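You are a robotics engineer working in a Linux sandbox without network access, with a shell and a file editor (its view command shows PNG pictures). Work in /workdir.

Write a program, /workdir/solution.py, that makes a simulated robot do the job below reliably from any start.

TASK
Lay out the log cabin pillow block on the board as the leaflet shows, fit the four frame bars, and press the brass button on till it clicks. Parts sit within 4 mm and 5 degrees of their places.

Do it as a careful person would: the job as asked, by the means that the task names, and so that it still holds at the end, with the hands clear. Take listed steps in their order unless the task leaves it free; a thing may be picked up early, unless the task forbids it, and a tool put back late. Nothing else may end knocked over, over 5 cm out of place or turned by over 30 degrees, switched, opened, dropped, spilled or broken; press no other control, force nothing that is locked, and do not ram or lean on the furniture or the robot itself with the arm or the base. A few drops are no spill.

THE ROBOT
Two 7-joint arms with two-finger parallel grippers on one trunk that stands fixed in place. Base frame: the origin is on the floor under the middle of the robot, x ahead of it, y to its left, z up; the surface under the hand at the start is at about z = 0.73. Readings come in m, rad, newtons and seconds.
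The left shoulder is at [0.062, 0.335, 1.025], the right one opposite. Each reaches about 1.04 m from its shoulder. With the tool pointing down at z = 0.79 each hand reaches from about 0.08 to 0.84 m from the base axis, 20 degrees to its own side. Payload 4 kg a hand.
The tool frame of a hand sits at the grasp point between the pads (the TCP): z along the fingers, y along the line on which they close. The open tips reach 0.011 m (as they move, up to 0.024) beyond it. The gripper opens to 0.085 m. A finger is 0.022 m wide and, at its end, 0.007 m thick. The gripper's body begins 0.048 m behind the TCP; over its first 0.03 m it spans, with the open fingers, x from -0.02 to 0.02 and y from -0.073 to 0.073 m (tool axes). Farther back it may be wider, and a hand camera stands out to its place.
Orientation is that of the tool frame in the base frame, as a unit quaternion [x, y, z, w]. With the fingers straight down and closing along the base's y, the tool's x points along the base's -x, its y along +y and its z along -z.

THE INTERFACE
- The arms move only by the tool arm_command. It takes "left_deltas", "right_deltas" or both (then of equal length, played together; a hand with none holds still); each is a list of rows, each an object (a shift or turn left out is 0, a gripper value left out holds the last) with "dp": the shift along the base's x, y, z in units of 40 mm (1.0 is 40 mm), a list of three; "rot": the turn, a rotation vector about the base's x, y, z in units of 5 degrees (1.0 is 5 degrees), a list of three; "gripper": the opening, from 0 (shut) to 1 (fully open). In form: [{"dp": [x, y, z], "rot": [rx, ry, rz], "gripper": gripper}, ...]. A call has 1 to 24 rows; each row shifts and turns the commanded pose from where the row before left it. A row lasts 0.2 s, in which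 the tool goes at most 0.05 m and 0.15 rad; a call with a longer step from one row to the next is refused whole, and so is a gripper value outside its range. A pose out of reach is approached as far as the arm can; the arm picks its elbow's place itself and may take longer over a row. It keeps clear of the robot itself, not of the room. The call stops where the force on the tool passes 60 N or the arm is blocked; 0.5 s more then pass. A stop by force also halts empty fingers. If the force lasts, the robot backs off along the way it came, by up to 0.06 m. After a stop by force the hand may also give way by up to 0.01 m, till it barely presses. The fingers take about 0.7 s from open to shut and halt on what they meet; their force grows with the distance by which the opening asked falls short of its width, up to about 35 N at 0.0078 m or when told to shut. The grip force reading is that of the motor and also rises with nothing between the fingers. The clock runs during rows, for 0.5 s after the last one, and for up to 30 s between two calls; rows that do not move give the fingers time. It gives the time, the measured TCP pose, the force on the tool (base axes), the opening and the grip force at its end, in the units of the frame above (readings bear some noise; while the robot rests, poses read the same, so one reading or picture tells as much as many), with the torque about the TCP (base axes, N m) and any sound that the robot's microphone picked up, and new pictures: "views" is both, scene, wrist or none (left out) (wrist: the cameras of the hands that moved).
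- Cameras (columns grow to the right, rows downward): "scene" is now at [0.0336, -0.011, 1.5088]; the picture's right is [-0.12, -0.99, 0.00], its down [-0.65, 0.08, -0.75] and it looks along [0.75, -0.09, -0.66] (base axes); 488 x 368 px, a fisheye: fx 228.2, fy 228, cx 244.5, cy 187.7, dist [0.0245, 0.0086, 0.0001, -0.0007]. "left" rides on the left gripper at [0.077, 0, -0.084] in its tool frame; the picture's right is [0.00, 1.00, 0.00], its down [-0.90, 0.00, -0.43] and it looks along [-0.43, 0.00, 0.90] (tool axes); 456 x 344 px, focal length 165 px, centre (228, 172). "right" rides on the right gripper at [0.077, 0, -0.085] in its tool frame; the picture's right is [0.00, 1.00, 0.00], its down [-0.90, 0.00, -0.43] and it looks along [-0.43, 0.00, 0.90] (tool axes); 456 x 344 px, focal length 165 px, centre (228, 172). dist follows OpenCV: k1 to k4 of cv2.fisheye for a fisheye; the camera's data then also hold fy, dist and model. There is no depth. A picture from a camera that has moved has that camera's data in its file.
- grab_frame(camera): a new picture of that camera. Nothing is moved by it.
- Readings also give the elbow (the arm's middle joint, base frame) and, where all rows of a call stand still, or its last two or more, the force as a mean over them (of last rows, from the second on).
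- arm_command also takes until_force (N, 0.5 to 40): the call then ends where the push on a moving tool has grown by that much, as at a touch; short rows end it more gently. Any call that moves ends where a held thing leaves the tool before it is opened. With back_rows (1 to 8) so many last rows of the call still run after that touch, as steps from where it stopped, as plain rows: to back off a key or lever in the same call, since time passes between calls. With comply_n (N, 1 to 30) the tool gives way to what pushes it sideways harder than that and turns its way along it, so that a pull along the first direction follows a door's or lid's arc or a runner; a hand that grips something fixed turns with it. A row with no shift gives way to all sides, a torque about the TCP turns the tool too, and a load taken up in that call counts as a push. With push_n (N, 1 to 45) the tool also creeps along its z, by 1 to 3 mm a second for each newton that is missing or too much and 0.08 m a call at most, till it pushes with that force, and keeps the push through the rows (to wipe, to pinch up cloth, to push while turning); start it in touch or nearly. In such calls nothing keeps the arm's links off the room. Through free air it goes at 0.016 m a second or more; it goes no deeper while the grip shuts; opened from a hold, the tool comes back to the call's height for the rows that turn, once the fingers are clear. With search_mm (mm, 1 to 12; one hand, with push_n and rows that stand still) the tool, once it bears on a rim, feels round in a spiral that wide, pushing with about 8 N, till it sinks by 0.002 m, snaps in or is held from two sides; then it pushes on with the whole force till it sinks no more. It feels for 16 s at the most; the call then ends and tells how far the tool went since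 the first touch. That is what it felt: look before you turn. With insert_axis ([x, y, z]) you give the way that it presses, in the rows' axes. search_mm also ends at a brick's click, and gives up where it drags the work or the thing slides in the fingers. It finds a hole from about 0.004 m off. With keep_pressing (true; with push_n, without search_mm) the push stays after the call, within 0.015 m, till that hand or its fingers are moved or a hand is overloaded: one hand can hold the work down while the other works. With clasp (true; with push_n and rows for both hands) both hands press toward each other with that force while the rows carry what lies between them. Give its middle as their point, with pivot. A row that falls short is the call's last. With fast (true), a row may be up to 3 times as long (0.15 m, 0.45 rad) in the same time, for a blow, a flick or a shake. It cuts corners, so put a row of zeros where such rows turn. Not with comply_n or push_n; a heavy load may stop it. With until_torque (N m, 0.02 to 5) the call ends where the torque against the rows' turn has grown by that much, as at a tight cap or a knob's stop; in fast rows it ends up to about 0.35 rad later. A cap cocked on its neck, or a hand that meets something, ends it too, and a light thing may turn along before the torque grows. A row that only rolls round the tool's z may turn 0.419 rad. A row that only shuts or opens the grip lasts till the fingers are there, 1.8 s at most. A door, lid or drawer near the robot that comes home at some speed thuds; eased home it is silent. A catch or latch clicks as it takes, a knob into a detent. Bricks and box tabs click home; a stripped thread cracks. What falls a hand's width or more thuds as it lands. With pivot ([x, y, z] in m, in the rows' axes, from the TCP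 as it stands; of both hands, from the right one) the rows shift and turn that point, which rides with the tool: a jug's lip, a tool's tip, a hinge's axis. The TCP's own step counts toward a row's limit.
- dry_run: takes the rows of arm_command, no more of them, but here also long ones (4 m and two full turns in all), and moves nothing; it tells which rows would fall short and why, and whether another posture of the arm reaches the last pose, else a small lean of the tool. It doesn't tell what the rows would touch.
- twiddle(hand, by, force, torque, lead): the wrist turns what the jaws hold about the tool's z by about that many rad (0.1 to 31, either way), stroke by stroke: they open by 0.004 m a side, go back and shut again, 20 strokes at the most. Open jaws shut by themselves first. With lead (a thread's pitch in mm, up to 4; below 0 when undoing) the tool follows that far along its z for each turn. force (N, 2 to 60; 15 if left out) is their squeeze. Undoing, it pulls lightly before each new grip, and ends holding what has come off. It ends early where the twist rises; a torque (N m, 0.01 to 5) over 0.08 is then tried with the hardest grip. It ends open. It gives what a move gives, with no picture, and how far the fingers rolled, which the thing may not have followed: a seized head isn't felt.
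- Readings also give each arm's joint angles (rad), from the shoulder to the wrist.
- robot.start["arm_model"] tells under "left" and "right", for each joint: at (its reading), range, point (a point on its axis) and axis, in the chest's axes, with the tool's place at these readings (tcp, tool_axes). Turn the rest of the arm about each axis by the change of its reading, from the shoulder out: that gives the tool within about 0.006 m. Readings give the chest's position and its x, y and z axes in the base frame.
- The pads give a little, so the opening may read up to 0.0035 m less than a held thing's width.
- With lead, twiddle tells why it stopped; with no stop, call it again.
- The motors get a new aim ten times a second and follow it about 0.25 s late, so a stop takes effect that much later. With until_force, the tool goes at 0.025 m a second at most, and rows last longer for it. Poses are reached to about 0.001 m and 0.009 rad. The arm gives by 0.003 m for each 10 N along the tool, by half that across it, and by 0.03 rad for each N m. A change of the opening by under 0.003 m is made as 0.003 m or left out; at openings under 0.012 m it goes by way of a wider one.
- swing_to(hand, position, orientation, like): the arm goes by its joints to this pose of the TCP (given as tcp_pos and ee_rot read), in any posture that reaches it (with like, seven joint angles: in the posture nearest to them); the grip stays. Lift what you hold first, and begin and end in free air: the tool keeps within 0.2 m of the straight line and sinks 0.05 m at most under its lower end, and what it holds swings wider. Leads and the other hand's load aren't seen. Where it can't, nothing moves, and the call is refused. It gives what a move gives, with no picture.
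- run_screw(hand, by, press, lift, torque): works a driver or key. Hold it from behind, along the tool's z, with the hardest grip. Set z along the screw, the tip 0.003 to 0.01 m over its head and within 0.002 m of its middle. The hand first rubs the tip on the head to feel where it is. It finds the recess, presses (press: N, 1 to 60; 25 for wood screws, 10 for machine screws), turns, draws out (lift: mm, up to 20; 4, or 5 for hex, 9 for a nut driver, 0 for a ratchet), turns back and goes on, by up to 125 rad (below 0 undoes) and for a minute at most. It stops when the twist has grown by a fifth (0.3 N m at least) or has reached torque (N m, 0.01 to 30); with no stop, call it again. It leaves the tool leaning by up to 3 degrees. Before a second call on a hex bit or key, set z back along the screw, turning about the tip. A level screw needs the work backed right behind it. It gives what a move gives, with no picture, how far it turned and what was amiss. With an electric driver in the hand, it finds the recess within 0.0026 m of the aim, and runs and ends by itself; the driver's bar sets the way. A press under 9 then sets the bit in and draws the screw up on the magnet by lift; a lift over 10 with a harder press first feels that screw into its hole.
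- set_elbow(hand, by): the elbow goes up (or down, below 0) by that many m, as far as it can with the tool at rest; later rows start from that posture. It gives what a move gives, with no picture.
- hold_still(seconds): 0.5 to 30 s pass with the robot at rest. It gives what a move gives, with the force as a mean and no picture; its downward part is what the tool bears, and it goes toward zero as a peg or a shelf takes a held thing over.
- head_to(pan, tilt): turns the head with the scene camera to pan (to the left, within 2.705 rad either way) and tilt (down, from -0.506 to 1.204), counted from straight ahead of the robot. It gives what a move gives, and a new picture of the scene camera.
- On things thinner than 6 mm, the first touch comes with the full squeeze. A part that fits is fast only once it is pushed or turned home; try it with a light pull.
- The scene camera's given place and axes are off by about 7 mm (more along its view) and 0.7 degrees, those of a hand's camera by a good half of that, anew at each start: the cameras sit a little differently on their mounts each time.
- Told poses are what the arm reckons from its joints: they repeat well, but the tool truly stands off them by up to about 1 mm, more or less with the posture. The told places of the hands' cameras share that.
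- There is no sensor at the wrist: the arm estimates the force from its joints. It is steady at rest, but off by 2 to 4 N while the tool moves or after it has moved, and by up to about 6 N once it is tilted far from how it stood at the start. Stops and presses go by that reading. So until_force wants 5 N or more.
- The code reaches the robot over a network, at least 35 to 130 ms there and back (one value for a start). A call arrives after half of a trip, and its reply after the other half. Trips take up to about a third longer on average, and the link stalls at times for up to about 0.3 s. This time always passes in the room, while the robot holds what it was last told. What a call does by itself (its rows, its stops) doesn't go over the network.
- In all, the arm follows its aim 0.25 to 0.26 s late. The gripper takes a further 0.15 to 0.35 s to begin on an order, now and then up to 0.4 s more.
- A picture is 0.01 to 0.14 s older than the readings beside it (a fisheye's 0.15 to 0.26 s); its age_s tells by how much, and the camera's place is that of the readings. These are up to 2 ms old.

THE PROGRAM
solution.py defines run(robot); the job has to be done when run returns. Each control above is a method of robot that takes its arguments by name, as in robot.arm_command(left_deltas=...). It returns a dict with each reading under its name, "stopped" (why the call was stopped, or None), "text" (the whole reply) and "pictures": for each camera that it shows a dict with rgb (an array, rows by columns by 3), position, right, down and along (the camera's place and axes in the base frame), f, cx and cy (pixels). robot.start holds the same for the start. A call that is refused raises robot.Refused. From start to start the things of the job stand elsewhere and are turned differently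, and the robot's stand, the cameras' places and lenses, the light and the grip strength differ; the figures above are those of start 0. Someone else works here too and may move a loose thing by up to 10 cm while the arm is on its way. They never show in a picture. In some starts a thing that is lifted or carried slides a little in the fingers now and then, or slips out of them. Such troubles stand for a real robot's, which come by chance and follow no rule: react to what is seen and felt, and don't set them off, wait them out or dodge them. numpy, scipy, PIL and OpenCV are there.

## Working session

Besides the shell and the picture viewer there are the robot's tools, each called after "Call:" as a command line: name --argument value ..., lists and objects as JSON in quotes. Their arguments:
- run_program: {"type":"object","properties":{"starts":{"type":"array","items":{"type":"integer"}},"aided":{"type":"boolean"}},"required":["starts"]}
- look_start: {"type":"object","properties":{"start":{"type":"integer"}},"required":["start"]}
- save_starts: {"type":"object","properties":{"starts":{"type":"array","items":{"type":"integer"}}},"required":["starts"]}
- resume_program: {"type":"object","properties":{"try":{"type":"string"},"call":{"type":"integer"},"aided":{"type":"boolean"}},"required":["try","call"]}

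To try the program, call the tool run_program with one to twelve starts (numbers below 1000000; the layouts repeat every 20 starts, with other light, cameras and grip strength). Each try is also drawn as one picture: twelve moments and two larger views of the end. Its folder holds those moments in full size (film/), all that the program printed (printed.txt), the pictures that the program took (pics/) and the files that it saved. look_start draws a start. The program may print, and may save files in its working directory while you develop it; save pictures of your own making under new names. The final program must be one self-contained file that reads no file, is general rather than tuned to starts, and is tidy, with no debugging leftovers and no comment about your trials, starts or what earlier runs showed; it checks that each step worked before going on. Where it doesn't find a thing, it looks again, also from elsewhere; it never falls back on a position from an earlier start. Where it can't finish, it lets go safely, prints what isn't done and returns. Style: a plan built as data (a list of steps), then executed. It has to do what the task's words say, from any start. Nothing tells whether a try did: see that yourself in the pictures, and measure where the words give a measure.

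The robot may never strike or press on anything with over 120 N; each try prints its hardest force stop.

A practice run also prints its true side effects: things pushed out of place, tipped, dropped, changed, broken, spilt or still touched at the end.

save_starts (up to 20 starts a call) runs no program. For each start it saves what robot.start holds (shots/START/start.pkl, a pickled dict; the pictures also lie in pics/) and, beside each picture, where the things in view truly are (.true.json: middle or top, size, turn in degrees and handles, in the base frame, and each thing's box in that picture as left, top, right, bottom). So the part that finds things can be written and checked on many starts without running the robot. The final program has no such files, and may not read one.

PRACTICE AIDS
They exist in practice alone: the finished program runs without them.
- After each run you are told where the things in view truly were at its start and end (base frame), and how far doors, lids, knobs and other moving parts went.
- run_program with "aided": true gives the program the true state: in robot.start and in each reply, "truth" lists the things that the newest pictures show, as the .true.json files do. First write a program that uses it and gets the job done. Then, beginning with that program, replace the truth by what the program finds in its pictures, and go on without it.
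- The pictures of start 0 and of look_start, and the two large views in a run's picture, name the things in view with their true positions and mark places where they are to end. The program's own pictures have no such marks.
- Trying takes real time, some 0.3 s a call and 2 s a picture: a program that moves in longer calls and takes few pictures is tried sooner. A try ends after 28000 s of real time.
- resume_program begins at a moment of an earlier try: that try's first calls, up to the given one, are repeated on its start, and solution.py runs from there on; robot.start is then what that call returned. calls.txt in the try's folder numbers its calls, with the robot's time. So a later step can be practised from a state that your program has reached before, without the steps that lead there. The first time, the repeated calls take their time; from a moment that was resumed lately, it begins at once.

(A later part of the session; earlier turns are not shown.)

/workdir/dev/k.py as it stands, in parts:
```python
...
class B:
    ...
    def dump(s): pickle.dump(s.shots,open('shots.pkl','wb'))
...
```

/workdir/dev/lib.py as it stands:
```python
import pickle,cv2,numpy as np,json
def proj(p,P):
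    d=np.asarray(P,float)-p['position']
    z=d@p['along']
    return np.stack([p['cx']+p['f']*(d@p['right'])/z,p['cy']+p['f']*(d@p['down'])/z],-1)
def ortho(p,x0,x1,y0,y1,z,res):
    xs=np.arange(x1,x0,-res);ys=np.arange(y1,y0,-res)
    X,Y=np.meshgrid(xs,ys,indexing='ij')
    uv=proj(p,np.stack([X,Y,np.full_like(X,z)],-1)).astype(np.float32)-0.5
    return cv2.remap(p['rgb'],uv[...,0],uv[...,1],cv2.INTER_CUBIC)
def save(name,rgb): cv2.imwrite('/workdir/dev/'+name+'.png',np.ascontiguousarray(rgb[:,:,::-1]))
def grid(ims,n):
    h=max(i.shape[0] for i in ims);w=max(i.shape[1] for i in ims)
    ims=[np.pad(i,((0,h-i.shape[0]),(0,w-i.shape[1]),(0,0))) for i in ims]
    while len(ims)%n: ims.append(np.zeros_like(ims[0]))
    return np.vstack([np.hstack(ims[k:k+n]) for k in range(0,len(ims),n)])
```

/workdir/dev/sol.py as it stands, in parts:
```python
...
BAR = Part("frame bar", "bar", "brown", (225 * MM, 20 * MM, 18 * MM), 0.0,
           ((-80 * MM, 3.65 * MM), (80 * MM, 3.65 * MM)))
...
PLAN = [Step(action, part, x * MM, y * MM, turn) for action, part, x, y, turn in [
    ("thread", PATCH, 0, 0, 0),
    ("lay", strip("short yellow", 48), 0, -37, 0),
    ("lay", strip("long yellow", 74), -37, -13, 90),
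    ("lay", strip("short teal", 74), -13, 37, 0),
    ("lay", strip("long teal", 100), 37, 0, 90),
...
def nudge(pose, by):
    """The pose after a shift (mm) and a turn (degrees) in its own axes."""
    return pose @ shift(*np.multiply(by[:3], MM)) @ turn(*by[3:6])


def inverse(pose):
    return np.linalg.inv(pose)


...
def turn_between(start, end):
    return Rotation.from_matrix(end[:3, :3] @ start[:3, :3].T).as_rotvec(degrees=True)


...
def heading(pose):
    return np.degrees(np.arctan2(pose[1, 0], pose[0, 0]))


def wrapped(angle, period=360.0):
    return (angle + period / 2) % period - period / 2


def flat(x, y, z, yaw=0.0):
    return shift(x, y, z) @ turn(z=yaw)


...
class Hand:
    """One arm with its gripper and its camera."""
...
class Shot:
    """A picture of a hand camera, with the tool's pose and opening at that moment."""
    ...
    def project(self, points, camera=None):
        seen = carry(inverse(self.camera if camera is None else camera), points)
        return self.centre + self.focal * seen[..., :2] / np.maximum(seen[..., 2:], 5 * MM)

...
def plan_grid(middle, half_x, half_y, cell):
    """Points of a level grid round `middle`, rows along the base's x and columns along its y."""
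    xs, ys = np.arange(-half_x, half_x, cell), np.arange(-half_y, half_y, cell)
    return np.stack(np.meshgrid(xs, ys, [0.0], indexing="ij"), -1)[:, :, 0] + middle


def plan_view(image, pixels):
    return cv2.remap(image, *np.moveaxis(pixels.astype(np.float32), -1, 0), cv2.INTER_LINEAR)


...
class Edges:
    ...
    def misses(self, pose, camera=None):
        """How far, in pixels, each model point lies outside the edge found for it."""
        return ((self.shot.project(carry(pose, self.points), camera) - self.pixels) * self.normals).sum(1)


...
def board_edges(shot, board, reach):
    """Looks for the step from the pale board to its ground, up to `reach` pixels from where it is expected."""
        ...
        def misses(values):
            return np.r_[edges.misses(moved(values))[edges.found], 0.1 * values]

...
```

Call:
run_program --starts '[1,2,3,5,7,10,12,13,14,16,18]' --aided true

```text
start 1: the program ran to its end; ended at 93 s after 40 calls; force stops 0; side effects: none; picture: runs/006_start1/film.png
truly, at the start (base frame, m): patchwork board middle [0.522, 0.102, 0.748], turned -90.0 degrees; middle patch middle [0.37, -0.089, 0.745], turned -92.0 degrees; short calico strip middle [0.522, 0.297, 0.745], turned -89.0 degrees; long calico strip middle [0.364, 0.486, 0.745], turned -89.0 degrees; short calico strip middle [0.358, -0.204, 0.745], turned -92.0 degrees; long calico strip middle [0.517, -0.113, 0.745], turned -92.0 degrees; short calico strip middle [0.417, 0.323, 0.745], turned -89.0 degrees; long calico strip middle [0.416, 0.462, 0.745], turned -89.0 degrees; short calico strip middle [0.512, -0.252, 0.745], turned -92.0 degrees; long calico strip middle [0.409, -0.236, 0.745], turned -92.0 degrees; short calico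 strip middle [0.365, 0.348, 0.745], turned -89.0 degrees; long calico strip middle [0.52, 0.437, 0.745], turned -89.0 degrees; short calico strip middle [0.461, -0.217, 0.745], turned -92.0 degrees; long calico strip middle [0.469, 0.399, 0.745], turned -89.0 degrees; frame bar middle [0.573, 0.4, 0.746], turned -89.0 degrees; frame bar middle [0.566, -0.191, 0.746], turned -92.0 degrees
truly, at the end (base frame, m): patchwork board middle [0.522, 0.102, 0.748], turned -90.0 degrees; middle patch middle [0.37, -0.089, 0.745], turned -92.0 degrees; short calico strip middle [0.522, 0.297, 0.745], turned -89.0 degrees; long calico strip middle [0.364, 0.486, 0.745], turned -89.0 degrees; short calico strip middle [0.358, -0.204, 0.745], turned -92.0 degrees; long calico strip middle [0.517, -0.113, 0.745], turned -92.0 degrees; short calico strip middle [0.417, 0.323, 0.745], turned -89.0 degrees; long calico strip middle [0.416, 0.462, 0.745], turned -89.0 degrees; short calico strip middle [0.512, -0.252, 0.745], turned -92.0 degrees; long calico strip middle [0.409, -0.236, 0.745], turned -92.0 degrees; short calico strip middle [0.365, 0.348, 0.745], turned -89.0 degrees; long calico strip middle [0.52, 0.437, 0.745], turned -89.0 degrees; short calico strip middle [0.461, -0.217, 0.745], turned -92.0 degrees; long calico strip middle [0.469, 0.399, 0.745], turned -89.0 degrees; frame bar middle [0.573, 0.4, 0.746], turned -89.0 degrees; frame bar middle [0.566, -0.191, 0.746], turned -92.0 degrees
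right [-0.01  0.42 -0.41  1.47  0.17  1.28  1.15] [0.231, -0.338, 1.409]
left [ 0.1   0.43 -0.31  1.42  0.13  1.31  1.16] [0.233, 0.318, 1.4078]
left z 0.7421 [-1.6, 0.0, 2.3] board [0.5205 0.1013] -3.11 [0.522, 0.102, 0.748] -90.0 [ 2.7  0.2 -5.5] [-0.27 -1.04  2.48] [228. 240. 234.]
right z 0.742 [0.7, 1.0, -0.3] board [0.5242 0.1008] -10.45 [0.522, 0.102, 0.748] -90.0 [11.5 -1.  -6.3] [ 0.06 -3.98  8.81] [203. 204. 193.]
elbow y -0.346

start 2: the program ran to its end; ended at 91 s after 40 calls; force stops 0; side effects: none; picture: runs/006_start2/film.png
truly, at the start (base frame, m): patchwork board middle [0.546, 0.06, 0.748], turned -92.0 degrees; middle patch middle [0.419, -0.155, 0.745], turned -90.0 degrees; short calico strip middle [0.566, 0.247, 0.745], turned -90.0 degrees; long calico strip middle [0.41, 0.438, 0.745], turned -90.0 degrees; short calico strip middle [0.41, -0.27, 0.745], turned -90.0 degrees; long calico strip middle [0.566, -0.174, 0.745], turned -90.0 degrees; short calico strip middle [0.462, 0.274, 0.745], turned -90.0 degrees; long calico strip middle [0.462, 0.413, 0.745], turned -90.0 degrees; short calico strip middle [0.566, -0.313, 0.745], turned -90.0 degrees; long calico strip middle [0.462, -0.3, 0.745], turned -90.0 degrees; short calico strip middle [0.41, 0.3, 0.745], turned -90.0 degrees; long calico strip middle [0.566, 0.387, 0.745], turned -90.0 degrees; short calico strip middle [0.514, -0.28, 0.745], turned -90.0 degrees; long calico strip middle [0.514, 0.35, 0.745], turned -90.0 degrees; frame bar middle [0.618, 0.35, 0.746], turned -90.0 degrees; frame bar middle [0.739, -0.28, 0.739], turned -90.0 degrees
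truly, at the end (base frame, m): patchwork board middle [0.546, 0.06, 0.748], turned -92.0 degrees; middle patch middle [0.419, -0.155, 0.745], turned -90.0 degrees; short calico strip middle [0.566, 0.247, 0.745], turned -90.0 degrees; long calico strip middle [0.41, 0.438, 0.745], turned -90.0 degrees; short calico strip middle [0.41, -0.27, 0.745], turned -90.0 degrees; long calico strip middle [0.566, -0.174, 0.745], turned -90.0 degrees; short calico strip middle [0.462, 0.274, 0.745], turned -90.0 degrees; long calico strip middle [0.462, 0.413, 0.745], turned -90.0 degrees; short calico strip middle [0.566, -0.313, 0.745], turned -90.0 degrees; long calico strip middle [0.462, -0.3, 0.745], turned -90.0 degrees; short calico strip middle [0.41, 0.3, 0.745], turned -90.0 degrees; long calico strip middle [0.566, 0.387, 0.745], turned -90.0 degrees; short calico strip middle [0.514, -0.28, 0.745], turned -90.0 degrees; long calico strip middle [0.514, 0.35, 0.745], turned -90.0 degrees; frame bar middle [0.618, 0.35, 0.746], turned -90.0 degrees; frame bar middle [0.739, -0.28, 0.739], turned -90.0 degrees
right [-0.34  0.32 -0.62  1.58  0.19  1.31  1.26] [0.178, -0.379, 1.4259]
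left [ 0.41  0.34 -0.16  1.4   0.06  1.41  1.  ] [0.19, 0.2798, 1.4221]
left z 0.7418 [0.3, -0.4, 2.7] board [0.5461 0.0598] -1.9 [0.546, 0.06, 0.748] -92.0 [-1.2  6.1 -0.5] [ 0.04 -0.14 -0.31] [201. 192. 174.]
right z 0.742 [0.3, 0.4, -0.3] board [0.547  0.0607] -6.34 [0.546, 0.06, 0.748] -92.0 [ 0.1  1.4 -0.6] [-0.04 -1.55  3.84] [214. 203. 183.]
elbow y -0.416

start 3: the program ran to its end; ended at 89 s after 40 calls; force stops 0; side effects: none; picture: runs/006_start3/film.png
truly, at the start (base frame, m): patchwork board middle [0.424, 0.057, 0.748], turned -89.0 degrees; middle patch middle [0.352, -0.164, 0.745], turned -54.0 degrees; short calico strip middle [0.466, 0.247, 0.745], turned -90.0 degrees; long calico strip middle [0.31, 0.438, 0.745], turned -90.0 degrees; short calico strip middle [0.31, -0.27, 0.745], turned -90.0 degrees; long calico strip middle [0.466, -0.174, 0.745], turned -90.0 degrees; short calico strip middle [0.362, 0.274, 0.745], turned -90.0 degrees; long calico strip middle [0.362, 0.413, 0.745], turned -90.0 degrees; short calico strip middle [0.466, -0.313, 0.745], turned -90.0 degrees; long calico strip middle [0.362, -0.3, 0.745], turned -90.0 degrees; short calico strip middle [0.31, 0.3, 0.745], turned -90.0 degrees; long calico strip middle [0.466, 0.387, 0.745], turned -90.0 degrees; short calico strip middle [0.414, -0.28, 0.745], turned -90.0 degrees; long calico strip middle [0.414, 0.35, 0.745], turned -90.0 degrees; frame bar middle [0.518, 0.35, 0.746], turned -90.0 degrees; frame bar middle [0.518, -0.25, 0.746], turned -90.0 degrees
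truly, at the end (base frame, m): patchwork board middle [0.424, 0.057, 0.748], turned -89.0 degrees; middle patch middle [0.352, -0.164, 0.745], turned -54.0 degrees; short calico strip middle [0.466, 0.247, 0.745], turned -90.0 degrees; long calico strip middle [0.31, 0.438, 0.745], turned -90.0 degrees; short calico strip middle [0.31, -0.27, 0.745], turned -90.0 degrees; long calico strip middle [0.466, -0.174, 0.745], turned -90.0 degrees; short calico strip middle [0.362, 0.274, 0.745], turned -90.0 degrees; long calico strip middle [0.362, 0.413, 0.745], turned -90.0 degrees; short calico strip middle [0.466, -0.313, 0.745], turned -90.0 degrees; long calico strip middle [0.362, -0.3, 0.745], turned -90.0 degrees; short calico strip middle [0.31, 0.3, 0.745], turned -90.0 degrees; long calico strip middle [0.466, 0.387, 0.745], turned -90.0 degrees; short calico strip middle [0.414, -0.28, 0.745], turned -90.0 degrees; long calico strip middle [0.414, 0.35, 0.745], turned -90.0 degrees; frame bar middle [0.518, 0.35, 0.746], turned -90.0 degrees; frame bar middle [0.518, -0.25, 0.746], turned -90.0 degrees
right [-0.24  0.37 -0.61  1.53  0.22  1.3   1.18] [0.2041, -0.372, 1.418]
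left [ 0.32  0.56 -0.2   1.28  0.11  1.31  1.05] [0.2729, 0.2639, 1.382]
left z 0.7421 [0.4, 1.5, 0.7] board [0.4249 0.0572] 1.18 [0.424, 0.057, 0.748] -89.0 [  0.8   2.2 -12.3] [-0.1  -0.01 -0.35] [229. 225. 228.]
right z 0.7421 [0.2, 0.1, 1.0] board [0.424  0.0577] 0.23 [0.424, 0.057, 0.748] -89.0 [ 2.6 -0.4  1. ] [ 0.26 -0.26  1.05] [208. 206. 204.]
elbow y -0.397

start 5: the program ran to its end; ended at 97 s after 41 calls; force stops 0; side effects: none; picture: runs/006_start5/film.png
truly, at the start (base frame, m): patchwork board middle [0.52, 0.045, 0.748], turned -93.0 degrees; middle patch middle [0.455, -0.145, 0.745], turned -168.0 degrees; short calico strip middle [0.57, 0.245, 0.745], turned -90.0 degrees; long calico strip middle [0.413, 0.435, 0.745], turned -90.0 degrees; short calico strip middle [0.41, -0.27, 0.745], turned -90.0 degrees; long calico strip middle [0.566, -0.174, 0.745], turned -90.0 degrees; short calico strip middle [0.466, 0.272, 0.745], turned -90.0 degrees; long calico strip middle [0.465, 0.411, 0.745], turned -90.0 degrees; short calico strip middle [0.566, -0.313, 0.745], turned -90.0 degrees; long calico strip middle [0.462, -0.3, 0.745], turned -90.0 degrees; short calico strip middle [0.414, 0.297, 0.745], turned -90.0 degrees; long calico strip middle [0.569, 0.385, 0.745], turned -90.0 degrees; short calico strip middle [0.514, -0.28, 0.745], turned -90.0 degrees; long calico strip middle [0.518, 0.348, 0.745], turned -90.0 degrees; frame bar middle [0.622, 0.348, 0.746], turned -90.0 degrees; frame bar middle [0.618, -0.236, 0.746], turned -95.0 degrees
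truly, at the end (base frame, m): patchwork board middle [0.52, 0.045, 0.748], turned -93.0 degrees; middle patch middle [0.455, -0.145, 0.745], turned -168.0 degrees; short calico strip middle [0.57, 0.245, 0.745], turned -90.0 degrees; long calico strip middle [0.413, 0.435, 0.745], turned -90.0 degrees; short calico strip middle [0.41, -0.27, 0.745], turned -90.0 degrees; long calico strip middle [0.566, -0.174, 0.745], turned -90.0 degrees; short calico strip middle [0.466, 0.272, 0.745], turned -90.0 degrees; long calico strip middle [0.465, 0.411, 0.745], turned -90.0 degrees; short calico strip middle [0.566, -0.313, 0.745], turned -90.0 degrees; long calico strip middle [0.462, -0.3, 0.745], turned -90.0 degrees; short calico strip middle [0.414, 0.297, 0.745], turned -90.0 degrees; long calico strip middle [0.569, 0.385, 0.745], turned -90.0 degrees; short calico strip middle [0.514, -0.28, 0.745], turned -90.0 degrees; long calico strip middle [0.518, 0.348, 0.745], turned -90.0 degrees; frame bar middle [0.622, 0.348, 0.746], turned -90.0 degrees; frame bar middle [0.618, -0.236, 0.746], turned -95.0 degrees
right [ 0.22  0.56  0.37  1.36 -0.2   1.26 -1.41] [0.2798, -0.2859, 1.3809]
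left [ 0.3   0.41 -0.03  1.38  0.02  1.35  1.24] [0.224, 0.2861, 1.41]
left z 0.7423 [1.2, -1.3, 1.9] board [0.5214 0.0436] -5.98 [0.52, 0.045, 0.748] -93.0 [5.4 1.8 7.3] [ 0.29 -1.17  2.86] [197. 185. 171.]
right z 0.7419 [-0.2, -0.2, 0.8] board [0.5197 0.0445] -2.56 [0.52, 0.045, 0.748] -93.0 [-0.9  3.  -7.8] [ 0.17 -0.03 -0.07] [254. 254. 252.]
elbow y -0.377

start 7: the program ran to its end; ended at 89 s after 40 calls; force stops 0; side effects: none; picture: runs/006_start7/film.png
truly, at the start (base frame, m): patchwork board middle [0.492, 0.055, 0.748], turned -91.0 degrees; middle patch middle [0.451, -0.137, 0.745], turned -84.0 degrees; short calico strip middle [0.513, 0.244, 0.745], turned -89.0 degrees; long calico strip middle [0.355, 0.433, 0.745], turned -89.0 degrees; short calico strip middle [0.372, -0.263, 0.745], turned -90.0 degrees; long calico strip middle [0.528, -0.168, 0.745], turned -90.0 degrees; short calico strip middle [0.409, 0.27, 0.745], turned -89.0 degrees; long calico strip middle [0.407, 0.409, 0.745], turned -89.0 degrees; short calico strip middle [0.527, -0.307, 0.745], turned -90.0 degrees; long calico strip middle [0.423, -0.294, 0.745], turned -90.0 degrees; short calico strip middle [0.357, 0.295, 0.745], turned -89.0 degrees; long calico strip middle [0.512, 0.384, 0.745], turned -89.0 degrees; short calico strip middle [0.476, -0.274, 0.745], turned -90.0 degrees; long calico strip middle [0.46, 0.346, 0.745], turned -89.0 degrees; frame bar middle [0.564, 0.348, 0.746], turned -89.0 degrees; frame bar middle [0.717, -0.284, 0.739], turned 97.0 degrees
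truly, at the end (base frame, m): patchwork board middle [0.492, 0.055, 0.748], turned -91.0 degrees; middle patch middle [0.451, -0.137, 0.745], turned -84.0 degrees; short calico strip middle [0.513, 0.244, 0.745], turned -89.0 degrees; long calico strip middle [0.355, 0.433, 0.745], turned -89.0 degrees; short calico strip middle [0.372, -0.263, 0.745], turned -90.0 degrees; long calico strip middle [0.528, -0.168, 0.745], turned -90.0 degrees; short calico strip middle [0.409, 0.27, 0.745], turned -89.0 degrees; long calico strip middle [0.407, 0.409, 0.745], turned -89.0 degrees; short calico strip middle [0.527, -0.307, 0.745], turned -90.0 degrees; long calico strip middle [0.423, -0.294, 0.745], turned -90.0 degrees; short calico strip middle [0.357, 0.295, 0.745], turned -89.0 degrees; long calico strip middle [0.512, 0.384, 0.745], turned -89.0 degrees; short calico strip middle [0.476, -0.274, 0.745], turned -90.0 degrees; long calico strip middle [0.46, 0.346, 0.745], turned -89.0 degrees; frame bar middle [0.564, 0.348, 0.746], turned -89.0 degrees; frame bar middle [0.717, -0.284, 0.739], turned 97.0 degrees
right [-0.2   0.46 -0.43  1.46  0.2   1.27  1.33] [0.2401, -0.3729, 1.403]
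left [ 0.17  0.51 -0.33  1.35  0.16  1.31  1.07] [0.261, 0.302, 1.3939]
left z 0.7416 [-0.4, -1.6, 0.0] board [0.4917 0.0548] 0.2 [0.492, 0.055, 0.748] -91.0 [ 1.7 -1.2  7.8] [-0.07  0.42 -0.83] [223. 195. 167.]
right z 0.7422 [1.2, 0.6, 2.0] board [0.491 0.055] -4.71 [0.492, 0.055, 0.748] -91.0 [8.4 2.9 3.2] [-0.06 -2.15  3.66] [210. 200. 176.]
elbow y -0.3659

start 10: the program ran to its end; ended at 93 s after 40 calls; force stops 0; side effects: none; picture: runs/006_start10/film.png
truly, at the start (base frame, m): patchwork board middle [0.615, 0.007, 0.748], turned -93.0 degrees; middle patch middle [0.495, -0.211, 0.745], turned -104.0 degrees; short calico strip middle [0.616, 0.197, 0.745], turned -90.0 degrees; long calico strip middle [0.46, 0.388, 0.745], turned -90.0 degrees; short calico strip middle [0.465, -0.307, 0.745], turned -90.0 degrees; long calico strip middle [0.62, -0.209, 0.745], turned -90.0 degrees; short calico strip middle [0.512, 0.224, 0.745], turned -90.0 degrees; long calico strip middle [0.512, 0.363, 0.745], turned -90.0 degrees; short calico strip middle [0.621, -0.348, 0.745], turned -90.0 degrees; long calico strip middle [0.517, -0.336, 0.745], turned -90.0 degrees; short calico strip middle [0.46, 0.25, 0.745], turned -90.0 degrees; long calico strip middle [0.616, 0.337, 0.745], turned -90.0 degrees; short calico strip middle [0.569, -0.316, 0.745], turned -90.0 degrees; long calico strip middle [0.564, 0.3, 0.745], turned -90.0 degrees; frame bar middle [0.668, 0.3, 0.746], turned -90.0 degrees; frame bar middle [0.672, -0.285, 0.746], turned -90.0 degrees
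truly, at the end (base frame, m): patchwork board middle [0.615, 0.007, 0.748], turned -93.0 degrees; middle patch middle [0.495, -0.211, 0.745], turned -104.0 degrees; short calico strip middle [0.616, 0.197, 0.745], turned -90.0 degrees; long calico strip middle [0.46, 0.388, 0.745], turned -90.0 degrees; short calico strip middle [0.465, -0.307, 0.745], turned -90.0 degrees; long calico strip middle [0.62, -0.209, 0.745], turned -90.0 degrees; short calico strip middle [0.512, 0.224, 0.745], turned -90.0 degrees; long calico strip middle [0.512, 0.363, 0.745], turned -90.0 degrees; short calico strip middle [0.621, -0.348, 0.745], turned -90.0 degrees; long calico strip middle [0.517, -0.336, 0.745], turned -90.0 degrees; short calico strip middle [0.46, 0.25, 0.745], turned -90.0 degrees; long calico strip middle [0.616, 0.337, 0.745], turned -90.0 degrees; short calico strip middle [0.569, -0.316, 0.745], turned -90.0 degrees; long calico strip middle [0.564, 0.3, 0.745], turned -90.0 degrees; frame bar middle [0.668, 0.3, 0.746], turned -90.0 degrees; frame bar middle [0.672, -0.285, 0.746], turned -90.0 degrees
right [-0.26  0.38 -0.42  1.62  0.16  1.18  1.38] [0.2051, -0.375, 1.417]
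left [ 0.24  0.48 -0.14  1.47  0.07  1.2   1.18] [0.2489, 0.2892, 1.3989]
left z 0.7429 [-0.2, 1.3, -0.3] board [0.6146 0.0057] -1.95 [0.615, 0.007, 0.748] -93.0 [-1.3  0.3 -3. ] [-0.46  0.43 -0.95] [198. 187. 169.]
right z 0.7419 [-1.1, -1.1, 0.6] board [0.615  0.0077] -0.31 [0.615, 0.007, 0.748] -93.0 [-7.1  1.7 -4.9] [-0.06  0.8  -1.44] [186. 178. 161.]
elbow y -0.41

start 12: the program ran to its end; ended at 92 s after 40 calls; force stops 0; side effects: none; picture: runs/006_start12/film.png
truly, at the start (base frame, m): patchwork board middle [0.476, 0.06, 0.748], turned -88.0 degrees; middle patch middle [0.329, -0.143, 0.745], turned -93.0 degrees; short calico strip middle [0.466, 0.247, 0.745], turned -90.0 degrees; long calico strip middle [0.31, 0.438, 0.745], turned -90.0 degrees; short calico strip middle [0.314, -0.258, 0.745], turned -93.0 degrees; long calico strip middle [0.475, -0.17, 0.745], turned -93.0 degrees; short calico strip middle [0.362, 0.274, 0.745], turned -90.0 degrees; long calico strip middle [0.362, 0.413, 0.745], turned -90.0 degrees; short calico strip middle [0.467, -0.309, 0.745], turned -93.0 degrees; long calico strip middle [0.364, -0.29, 0.745], turned -93.0 degrees; short calico strip middle [0.31, 0.3, 0.745], turned -90.0 degrees; long calico strip middle [0.466, 0.387, 0.745], turned -90.0 degrees; short calico strip middle [0.417, -0.273, 0.745], turned -93.0 degrees; long calico strip middle [0.414, 0.35, 0.745], turned -90.0 degrees; frame bar middle [0.518, 0.35, 0.746], turned -90.0 degrees; frame bar middle [0.522, -0.249, 0.746], turned -93.0 degrees
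truly, at the end (base frame, m): patchwork board middle [0.476, 0.06, 0.748], turned -88.0 degrees; middle patch middle [0.329, -0.143, 0.745], turned -93.0 degrees; short calico strip middle [0.466, 0.247, 0.745], turned -90.0 degrees; long calico strip middle [0.31, 0.438, 0.745], turned -90.0 degrees; short calico strip middle [0.314, -0.258, 0.745], turned -93.0 degrees; long calico strip middle [0.475, -0.17, 0.745], turned -93.0 degrees; short calico strip middle [0.362, 0.274, 0.745], turned -90.0 degrees; long calico strip middle [0.362, 0.413, 0.745], turned -90.0 degrees; short calico strip middle [0.467, -0.309, 0.745], turned -93.0 degrees; long calico strip middle [0.364, -0.29, 0.745], turned -93.0 degrees; short calico strip middle [0.31, 0.3, 0.745], turned -90.0 degrees; long calico strip middle [0.466, 0.387, 0.745], turned -90.0 degrees; short calico strip middle [0.417, -0.273, 0.745], turned -93.0 degrees; long calico strip middle [0.414, 0.35, 0.745], turned -90.0 degrees; frame bar middle [0.518, 0.35, 0.746], turned -90.0 degrees; frame bar middle [0.522, -0.249, 0.746], turned -93.0 degrees
right [-0.12  0.39 -0.5   1.52  0.2   1.27  1.17] [0.2159, -0.355, 1.4151]
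left [ 0.29  0.52 -0.18  1.31  0.09  1.33  1.1 ] [0.259, 0.2758, 1.3909]
left z 0.742 [-0.4, -1.2, 1.7] board [0.4759 0.0599] 1.34 [0.476, 0.06, 0.748] -88.0 [ 2.6  0.1 -3.8] [-0.04  0.07  0.4 ] [204. 222. 232.]
right z 0.7415 [-0.5, 1.8, 0.2] board [0.4775 0.0591] -1.01 [0.476, 0.06, 0.748] -88.0 [ 5.6 -1.3 -3.6] [ 0.33 -1.29  2.51] [195. 212. 222.]
elbow y -0.365

start 13: the program crashed; ended at 27 s after 10 calls; force stops 0; side effects: none; picture: runs/006_start13/film.png
truly, at the start (base frame, m): patchwork board middle [0.347, 0.098, 0.748], turned -92.0 degrees; middle patch middle [0.269, -0.105, 0.745], turned -90.0 degrees; short calico strip middle [0.423, 0.294, 0.745], turned -87.0 degrees; long calico strip middle [0.259, 0.477, 0.745], turned -87.0 degrees; short calico strip middle [0.26, -0.22, 0.745], turned -90.0 degrees; long calico strip middle [0.416, -0.124, 0.745], turned -90.0 degrees; short calico strip middle [0.318, 0.316, 0.745], turned -87.0 degrees; long calico strip middle [0.312, 0.455, 0.745], turned -87.0 degrees; short calico strip middle [0.416, -0.263, 0.745], turned -90.0 degrees; long calico strip middle [0.312, -0.25, 0.745], turned -90.0 degrees; short calico strip middle [0.265, 0.339, 0.745], turned -87.0 degrees; long calico strip middle [0.417, 0.433, 0.745], turned -87.0 degrees; short calico strip middle [0.364, -0.23, 0.745], turned -90.0 degrees; long calico strip middle [0.366, 0.394, 0.745], turned -87.0 degrees; frame bar middle [0.47, 0.399, 0.746], turned -87.0 degrees; frame bar middle [0.468, -0.2, 0.746], turned -90.0 degrees
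truly, at the end (base frame, m): patchwork board middle [0.347, 0.098, 0.748], turned -92.0 degrees; middle patch middle [0.269, -0.105, 0.745], turned -90.0 degrees; short calico strip middle [0.423, 0.294, 0.745], turned -87.0 degrees; long calico strip middle [0.259, 0.477, 0.745], turned -87.0 degrees; short calico strip middle [0.26, -0.22, 0.745], turned -90.0 degrees; long calico strip middle [0.416, -0.124, 0.745], turned -90.0 degrees; short calico strip middle [0.318, 0.316, 0.745], turned -87.0 degrees; long calico strip middle [0.312, 0.455, 0.745], turned -87.0 degrees; short calico strip middle [0.416, -0.263, 0.745], turned -90.0 degrees; long calico strip middle [0.312, -0.25, 0.745], turned -90.0 degrees; short calico strip middle [0.265, 0.339, 0.745], turned -87.0 degrees; long calico strip middle [0.417, 0.433, 0.745], turned -87.0 degrees; short calico strip middle [0.364, -0.23, 0.745], turned -90.0 degrees; long calico strip middle [0.366, 0.394, 0.745], turned -87.0 degrees; frame bar middle [0.47, 0.399, 0.746], turned -87.0 degrees; frame bar middle [0.468, -0.2, 0.746], turned -90.0 degrees
right [-0.13  0.52 -0.31  1.43  0.16  1.22  1.37] [0.2631, -0.3632, 1.3922]
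left [-0.03  0.27 -0.57  1.54  0.15  1.38  1.01] [0.169, 0.3391, 1.4308]
Traceback (most recent call last):
  File "solution.py", line 521, in run
    b=calibrate(h,shots,b)
  File "solution.py", line 489, in calibrate
    raise Trouble(f"the {hand.side} camera's pictures of the board don't agree")
<run_path>.Trouble: the left camera's pictures of the board don't agree

start 14: the program ran to its end; ended at 96 s after 41 calls; force stops 0; side effects: none; picture: runs/006_start14/film.png
truly, at the start (base frame, m): patchwork board middle [0.441, 0.155, 0.748], turned 178.0 degrees; middle patch middle [0.346, -0.052, 0.745], turned 82.0 degrees; short calico strip middle [0.466, 0.347, 0.745], turned -90.0 degrees; long calico strip middle [0.31, 0.538, 0.745], turned -90.0 degrees; short calico strip middle [0.31, -0.17, 0.745], turned -90.0 degrees; long calico strip middle [0.466, -0.074, 0.745], turned -90.0 degrees; short calico strip middle [0.362, 0.374, 0.745], turned -90.0 degrees; long calico strip middle [0.362, 0.513, 0.745], turned -90.0 degrees; short calico strip middle [0.466, -0.213, 0.745], turned -90.0 degrees; long calico strip middle [0.362, -0.2, 0.745], turned -90.0 degrees; short calico strip middle [0.31, 0.4, 0.745], turned -90.0 degrees; long calico strip middle [0.466, 0.487, 0.745], turned -90.0 degrees; short calico strip middle [0.414, -0.18, 0.745], turned -90.0 degrees; long calico strip middle [0.414, 0.45, 0.745], turned -90.0 degrees; frame bar middle [0.518, 0.45, 0.746], turned -90.0 degrees; frame bar middle [0.518, -0.15, 0.746], turned -90.0 degrees
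truly, at the end (base frame, m): patchwork board middle [0.441, 0.155, 0.748], turned 178.0 degrees; middle patch middle [0.346, -0.052, 0.745], turned 82.0 degrees; short calico strip middle [0.466, 0.347, 0.745], turned -90.0 degrees; long calico strip middle [0.31, 0.538, 0.745], turned -90.0 degrees; short calico strip middle [0.31, -0.17, 0.745], turned -90.0 degrees; long calico strip middle [0.466, -0.074, 0.745], turned -90.0 degrees; short calico strip middle [0.362, 0.374, 0.745], turned -90.0 degrees; long calico strip middle [0.362, 0.513, 0.745], turned -90.0 degrees; short calico strip middle [0.466, -0.213, 0.745], turned -90.0 degrees; long calico strip middle [0.362, -0.2, 0.745], turned -90.0 degrees; short calico strip middle [0.31, 0.4, 0.745], turned -90.0 degrees; long calico strip middle [0.466, 0.487, 0.745], turned -90.0 degrees; short calico strip middle [0.414, -0.18, 0.745], turned -90.0 degrees; long calico strip middle [0.414, 0.45, 0.745], turned -90.0 degrees; frame bar middle [0.518, 0.45, 0.746], turned -90.0 degrees; frame bar middle [0.518, -0.15, 0.746], turned -90.0 degrees
right [ 0.37  0.48  0.02  1.44 -0.01  1.22  1.23] [0.245, -0.265, 1.397]
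left [ 0.1   0.53  0.28  1.4  -0.15  1.23 -1.39] [0.275, 0.3142, 1.3861]
left z 0.7421 [0.0, -1.3, 0.8] board [0.4407 0.1547] -1.46 [0.441, 0.155, 0.748] 178.0 [-5.   1.5  8.6] [ 0.08  0.98 -0.66] [209. 204. 186.]
right z 0.7418 [-0.3, 0.3, 1.2] board [0.4407 0.1557] -3.57 [0.441, 0.155, 0.748] 178.0 [ -0.6  -0.3 -13.1] [ 0.24 -0.63  0.78] [197. 187. 168.]
elbow y -0.2971

start 16: the program ran to its end; ended at 99 s after 41 calls; force stops 0; side effects: none; picture: runs/006_start16/film.png
truly, at the start (base frame, m): patchwork board middle [0.477, -0.051, 0.748], turned -90.0 degrees; middle patch middle [0.369, -0.255, 0.745], turned -90.0 degrees; short calico strip middle [0.516, 0.147, 0.745], turned -90.0 degrees; long calico strip middle [0.36, 0.338, 0.745], turned -90.0 degrees; short calico strip middle [0.36, -0.37, 0.745], turned -90.0 degrees; long calico strip middle [0.516, -0.274, 0.745], turned -90.0 degrees; short calico strip middle [0.412, 0.174, 0.745], turned -90.0 degrees; long calico strip middle [0.412, 0.313, 0.745], turned -90.0 degrees; short calico strip middle [0.516, -0.413, 0.745], turned -90.0 degrees; long calico strip middle [0.412, -0.4, 0.745], turned -90.0 degrees; short calico strip middle [0.36, 0.2, 0.745], turned -90.0 degrees; long calico strip middle [0.516, 0.287, 0.745], turned -90.0 degrees; short calico strip middle [0.464, -0.38, 0.745], turned -90.0 degrees; long calico strip middle [0.464, 0.25, 0.745], turned -90.0 degrees; frame bar middle [0.568, 0.25, 0.746], turned -90.0 degrees; frame bar middle [0.568, -0.35, 0.746], turned -90.0 degrees
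truly, at the end (base frame, m): patchwork board middle [0.477, -0.051, 0.748], turned -90.0 degrees; middle patch middle [0.369, -0.255, 0.745], turned -90.0 degrees; short calico strip middle [0.516, 0.147, 0.745], turned -90.0 degrees; long calico strip middle [0.36, 0.338, 0.745], turned -90.0 degrees; short calico strip middle [0.36, -0.37, 0.745], turned -90.0 degrees; long calico strip middle [0.516, -0.274, 0.745], turned -90.0 degrees; short calico strip middle [0.412, 0.174, 0.745], turned -90.0 degrees; long calico strip middle [0.412, 0.313, 0.745], turned -90.0 degrees; short calico strip middle [0.516, -0.413, 0.745], turned -90.0 degrees; long calico strip middle [0.412, -0.4, 0.745], turned -90.0 degrees; short calico strip middle [0.36, 0.2, 0.745], turned -90.0 degrees; long calico strip middle [0.516, 0.287, 0.745], turned -90.0 degrees; short calico strip middle [0.464, -0.38, 0.745], turned -90.0 degrees; long calico strip middle [0.464, 0.25, 0.745], turned -90.0 degrees; frame bar middle [0.568, 0.25, 0.746], turned -90.0 degrees; frame bar middle [0.568, -0.35, 0.746], turned -90.0 degrees
right [-0.19  0.58  0.36  1.3  -0.2   1.3  -1.02] [0.2849, -0.38, 1.377]
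left [ 0.65  0.32 -0.16  1.48  0.05  1.35  0.76] [0.1699, 0.2541, 1.424]
left z 0.742 [-0.5, 0.7, 0.8] board [ 0.4766 -0.0527] 1.35 [0.477, -0.051, 0.748] -90.0 [ -2.7  -6.  -16.3] [-0.03  0.82 -1.4 ] [214. 211. 198.]
right z 0.7419 [-0.5, 0.6, 2.0] board [ 0.4772 -0.0513] -0.61 [0.477, -0.051, 0.748] -90.0 [ 2.4  3.6 -2.1] [ 0.26 -0.44  0.45] [228. 212. 193.]
elbow y -0.4001

start 18: the program ran to its end; ended at 98 s after 41 calls; force stops 0; side effects: none; picture: runs/006_start18/film.png
truly, at the start (base frame, m): patchwork board middle [0.541, -0.014, 0.748], turned -91.0 degrees; middle patch middle [0.419, -0.205, 0.745], turned -90.0 degrees; short calico strip middle [0.554, 0.186, 0.745], turned -10.0 degrees; long calico strip middle [0.396, 0.386, 0.745], turned -90.0 degrees; short calico strip middle [0.41, -0.32, 0.745], turned -90.0 degrees; long calico strip middle [0.566, -0.224, 0.745], turned -90.0 degrees; short calico strip middle [0.449, 0.222, 0.745], turned -90.0 degrees; long calico strip middle [0.448, 0.361, 0.745], turned -90.0 degrees; short calico strip middle [0.566, -0.363, 0.745], turned -90.0 degrees; long calico strip middle [0.462, -0.35, 0.745], turned -90.0 degrees; short calico strip middle [0.397, 0.248, 0.745], turned -90.0 degrees; long calico strip middle [0.552, 0.336, 0.745], turned -90.0 degrees; short calico strip middle [0.514, -0.33, 0.745], turned -90.0 degrees; long calico strip middle [0.5, 0.299, 0.745], turned -90.0 degrees; frame bar middle [0.613, 0.288, 0.746], turned -91.0 degrees; frame bar middle [0.848, -0.305, 0.739], turned -95.0 degrees
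truly, at the end (base frame, m): patchwork board middle [0.541, -0.014, 0.748], turned -91.0 degrees; middle patch middle [0.419, -0.205, 0.745], turned -90.0 degrees; short calico strip middle [0.554, 0.186, 0.745], turned -10.0 degrees; long calico strip middle [0.396, 0.386, 0.745], turned -90.0 degrees; short calico strip middle [0.41, -0.32, 0.745], turned -90.0 degrees; long calico strip middle [0.566, -0.224, 0.745], turned -90.0 degrees; short calico strip middle [0.449, 0.222, 0.745], turned -90.0 degrees; long calico strip middle [0.448, 0.361, 0.745], turned -90.0 degrees; short calico strip middle [0.566, -0.363, 0.745], turned -90.0 degrees; long calico strip middle [0.462, -0.35, 0.745], turned -90.0 degrees; short calico strip middle [0.397, 0.248, 0.745], turned -90.0 degrees; long calico strip middle [0.552, 0.336, 0.745], turned -90.0 degrees; short calico strip middle [0.514, -0.33, 0.745], turned -90.0 degrees; long calico strip middle [0.5, 0.299, 0.745], turned -90.0 degrees; frame bar middle [0.613, 0.288, 0.746], turned -91.0 degrees; frame bar middle [0.848, -0.305, 0.739], turned -95.0 degrees
right [-0.16  0.58  0.28  1.28 -0.16  1.29 -1.13] [0.2901, -0.372, 1.374]
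left [ 0.31  0.55 -0.22  1.23  0.11  1.38  1.06] [0.2699, 0.269, 1.385]
left z 0.7419 [1.0, 1.0, 2.0] board [ 0.5406 -0.0144] 0.03 [0.541, -0.014, 0.748] -91.0 [ 0.1 -0.   2.4] [ 0.36 -0.09 -0.46] [174. 168. 159.]
right z 0.742 [0.7, -0.5, 0.2] board [ 0.5424 -0.0136] 1.18 [0.541, -0.014, 0.748] -91.0 [-4.5  1.8  0.9] [-0.25  0.72 -1.65] [188. 169. 153.]
elbow y -0.4203
```

```bash
cd /workdir; cat src/[0-5]*.py > dev/sol.py; cd dev; cat > t1.py <<'E'
from sol import *
import lib,pickle,glob
class R: pass
for f in sorted(glob.glob('../runs/006*/data.pkl')):
    D=pickle.load(open(f,'rb'));r=R();r.start=D['start']
    for side in ('left','right'):
        h=Hand(r,side);h.mount=D['cal'][side]['mount'];board=D['cal'][side]['board']
        shots=[]
        for l in D['log']:
            if l['side']==side and l['tag']=='cal':
                h.reply={side+'_grip_width':l['opening']};shots.append(Shot(l['pic'],h))
        k1=0
        for reach in (8,6,3,2):
            edges=[board_edges(s,board,reach) for s in shots]
            f0=shots[0].focal
            def unpack(v): return nudge(h.mount,v[:6]),nudge(board,[*v[6:8],0,0,0,v[8]])
            def mis(v):
                m,p=unpack(v)
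                for s in shots: s.focal=f0+v[10]
                return np.concatenate([e.misses(p,e.shot.tool@m)[e.found]+v[9] for e in edges]+[[10*wrapped(heading(p)-D['truth'][0]['yaw'],90)]])
            s=least_squares(mis,np.zeros(11),loss='cauchy',f_scale=reach/6);mis(s.x)
            h.mount,board=unpack(s.x)
        d=inverse(h.told_mount)@h.mount
        print(f[12:20],side,len(s.fun),'med %.3f'%np.median(abs(s.fun)),'f %.2f%%'%((shots[0].focal/164.9-1)*100),'bias %.2f'%s.x[9],(d[:3,3]*1000).round(1),turn_between(np.eye(4),d).round(2),((board[:2,3]-D['truth'][0]['centre'][:2])*1000).round(1))
E
python3 t1.py
```

```text
start1/d left 682 med 0.105 f 0.01% bias -0.02 [ 0.1  0.2 -5.5] [-0.25  0.28 -0.32] [-1.5 -0.7]
start1/d right 678 med 0.100 f 0.53% bias -0.32 [ 2.  -2.  -7.3] [ 0.15  0.51 -0.61] [ 1.4 -0.2]
start10/ left 633 med 0.108 f 0.25% bias 0.08 [-0.2  0.2 -3.3] [-0.43 -0.05 -0.02] [-0.4 -1.3]
start10/ right 657 med 0.102 f 0.31% bias 0.04 [-4.7  1.3 -5.5] [-0.1  -0.37  0.98] [0. 1.]
start12/ left 673 med 0.068 f 0.08% bias 0.06 [ 2.   0.1 -3.9] [-0.02  0.34 -0.19] [-0. -0.]
start12/ right 678 med 0.090 f 0.86% bias -0.00 [ 3.2 -1.8 -4.7] [ 0.29 -0.09 -0.24] [ 1.3 -0.7]
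start14/ left 589 med 0.071 f 0.46% bias -0.17 [-4.7  1.3  8.1] [ 0.07  0.75 -0.18] [-0.2 -0.3]
start14/ right 678 med 0.103 f 0.46% bias -0.24 [ -1.9  -0.4 -13.6] [ 0.21  0.01 -0.65] [-0.5  0.7]
start16/ left 691 med 0.105 f 0.23% bias 0.28 [ -1.3  -6.1 -16.7] [-0.    0.24 -0.2 ] [-0.5 -1.6]
start16/ right 619 med 0.087 f -0.19% bias 0.05 [ 1.9  3.7 -1.9] [ 0.27 -0.18 -0.09] [ 0.2 -0.3]
start18/ left 650 med 0.076 f -0.11% bias 0.04 [ 1.  -0.   2.5] [ 0.37 -0.54  0.45] [-0.3 -0.4]
start18/ right 631 med 0.089 f 0.64% bias -0.06 [-2.8  1.5  0.1] [-0.25 -0.25  0.31] [1.3 0.6]
start2/d left 600 med 0.062 f 0.62% bias 0.01 [-1.2  6.  -1.2] [ 0.05 -0.19 -0.22] [ 0.2 -0.2]
start2/d right 641 med 0.083 f 0.13% bias 0.23 [-3.5  1.4 -0.7] [-0.01  0.35 -0.06] [1.1 0.5]
start3/d left 669 med 0.074 f 0.38% bias -0.02 [  0.9   2.1 -12.8] [-0.1  -0.08 -0.18] [0.9 0.2]
start3/d right 677 med 0.076 f 0.22% bias -0.06 [ 1.9 -0.4  0.7] [0.26 0.08 0.36] [-0.   0.7]
start5/d left 616 med 0.088 f 0.68% bias -0.46 [3.1 1.3 6.4] [0.27 0.14 0.18] [ 1.3 -1.7]
start5/d right 669 med 0.108 f 0.29% bias -0.03 [-0.5  2.9 -8.1] [ 0.16 -0.22  0.32] [-0.3 -0.5]
start7/d left 632 med 0.085 f 0.59% bias -0.01 [ 2.7 -1.3  7.2] [-0.06 -0.13  0.24] [-0.3  0.1]
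start7/d right 581 med 0.080 f 0.07% bias 0.24 [5.5 2.5 3. ] [-0.02 -0.57  0.33] [-0.5  0.3]
```

```bash
cd /workdir/dev; cat > t1.py <<'E'
from sol import *
import lib,pickle,glob
class R: pass
out={}
for f in sorted(glob.glob('../runs/006*/data.pkl')):
    D=pickle.load(open(f,'rb'));r=R();r.start=D['start']
    for side in ('left','right'):
        h=Hand(r,side);h.mount=D['cal'][side]['mount'];board=D['cal'][side]['board']
        shots=[]
        for l in D['log']:
            if l['side']==side and l['tag']=='cal':
                h.reply={side+'_grip_width':l['opening']};shots.append(Shot(l['pic'],h))
        for reach in (8,6,3,2):
            edges=[board_edges(s,board,reach) for s in shots]
            def unpack(v): return nudge(h.mount,v[:6]),nudge(board,[*v[6:8],0,0,0,v[8]])
            def mis(v):
                m,p=unpack(v)
                return np.concatenate([e.misses(p,e.shot.tool@m)[e.found]+v[9] for e in edges]+[[10*wrapped(heading(p)-D['truth'][0]['yaw'],90)]])
            s=least_squares(mis,np.zeros(10),loss='cauchy',f_scale=reach/6)
            h.mount,board=unpack(s.x)
        D['cal'][side].update(mount=h.mount,board=board)
    out[int(f.split('start')[1].split('/')[0])]=D
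pickle.dump(out,open('set1.pkl','wb'))
E
python3 t1.py; cat > ds.py <<'E'
from sol import *
import lib,pickle
class R: pass
def load(name='set1.pkl'):
    S=pickle.load(open(name,'rb'));out=[]
    for k,D in sorted(S.items()):
        r=R();r.start=D['start']
        for side in ('left','right'):
            h=Hand(r,side);c=D['cal'][side];h.mount=c['mount'];h.white=c['white'];h.board=c['board']
            for l in D['log']:
                if l['side']==side:
                    h.reply={side+'_grip_width':l['opening']};s=Shot(l['pic'],h);s.tag=l['tag'];s.start=k;s.thing=l.get('thing');s.truth=D['truth'];out.append(s)
    return out
PARTS=[s.part for s in PLAN[:13]]+[BAR,BAR]
def truth_pose(t): return flat(*t['centre'],t['yaw'])
E
python3 - <<'E'
from ds import *
A=load()
ims=[]
for s in A:
    if s.tag=='survey':
        g=plan_grid([s.hand.board[0,3]+0.07,s.hand.board[1,3]+s.hand.outward*0.32,0.753],0.33,0.24,0.0016)
        im=plan_view(s.rgb*(220/s.hand.white)*(0.5+0.5*s.clear[...,None]),s.project(g))[::-1,::-1].clip(0,255).astype(np.uint8).copy()
        cv2.putText(im,str(s.start),(5,20),0,0.8,(255,0,0),2);ims.append(im)
lib.save('t',lib.grid(ims,6))
E
```

```text
(no output)
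```

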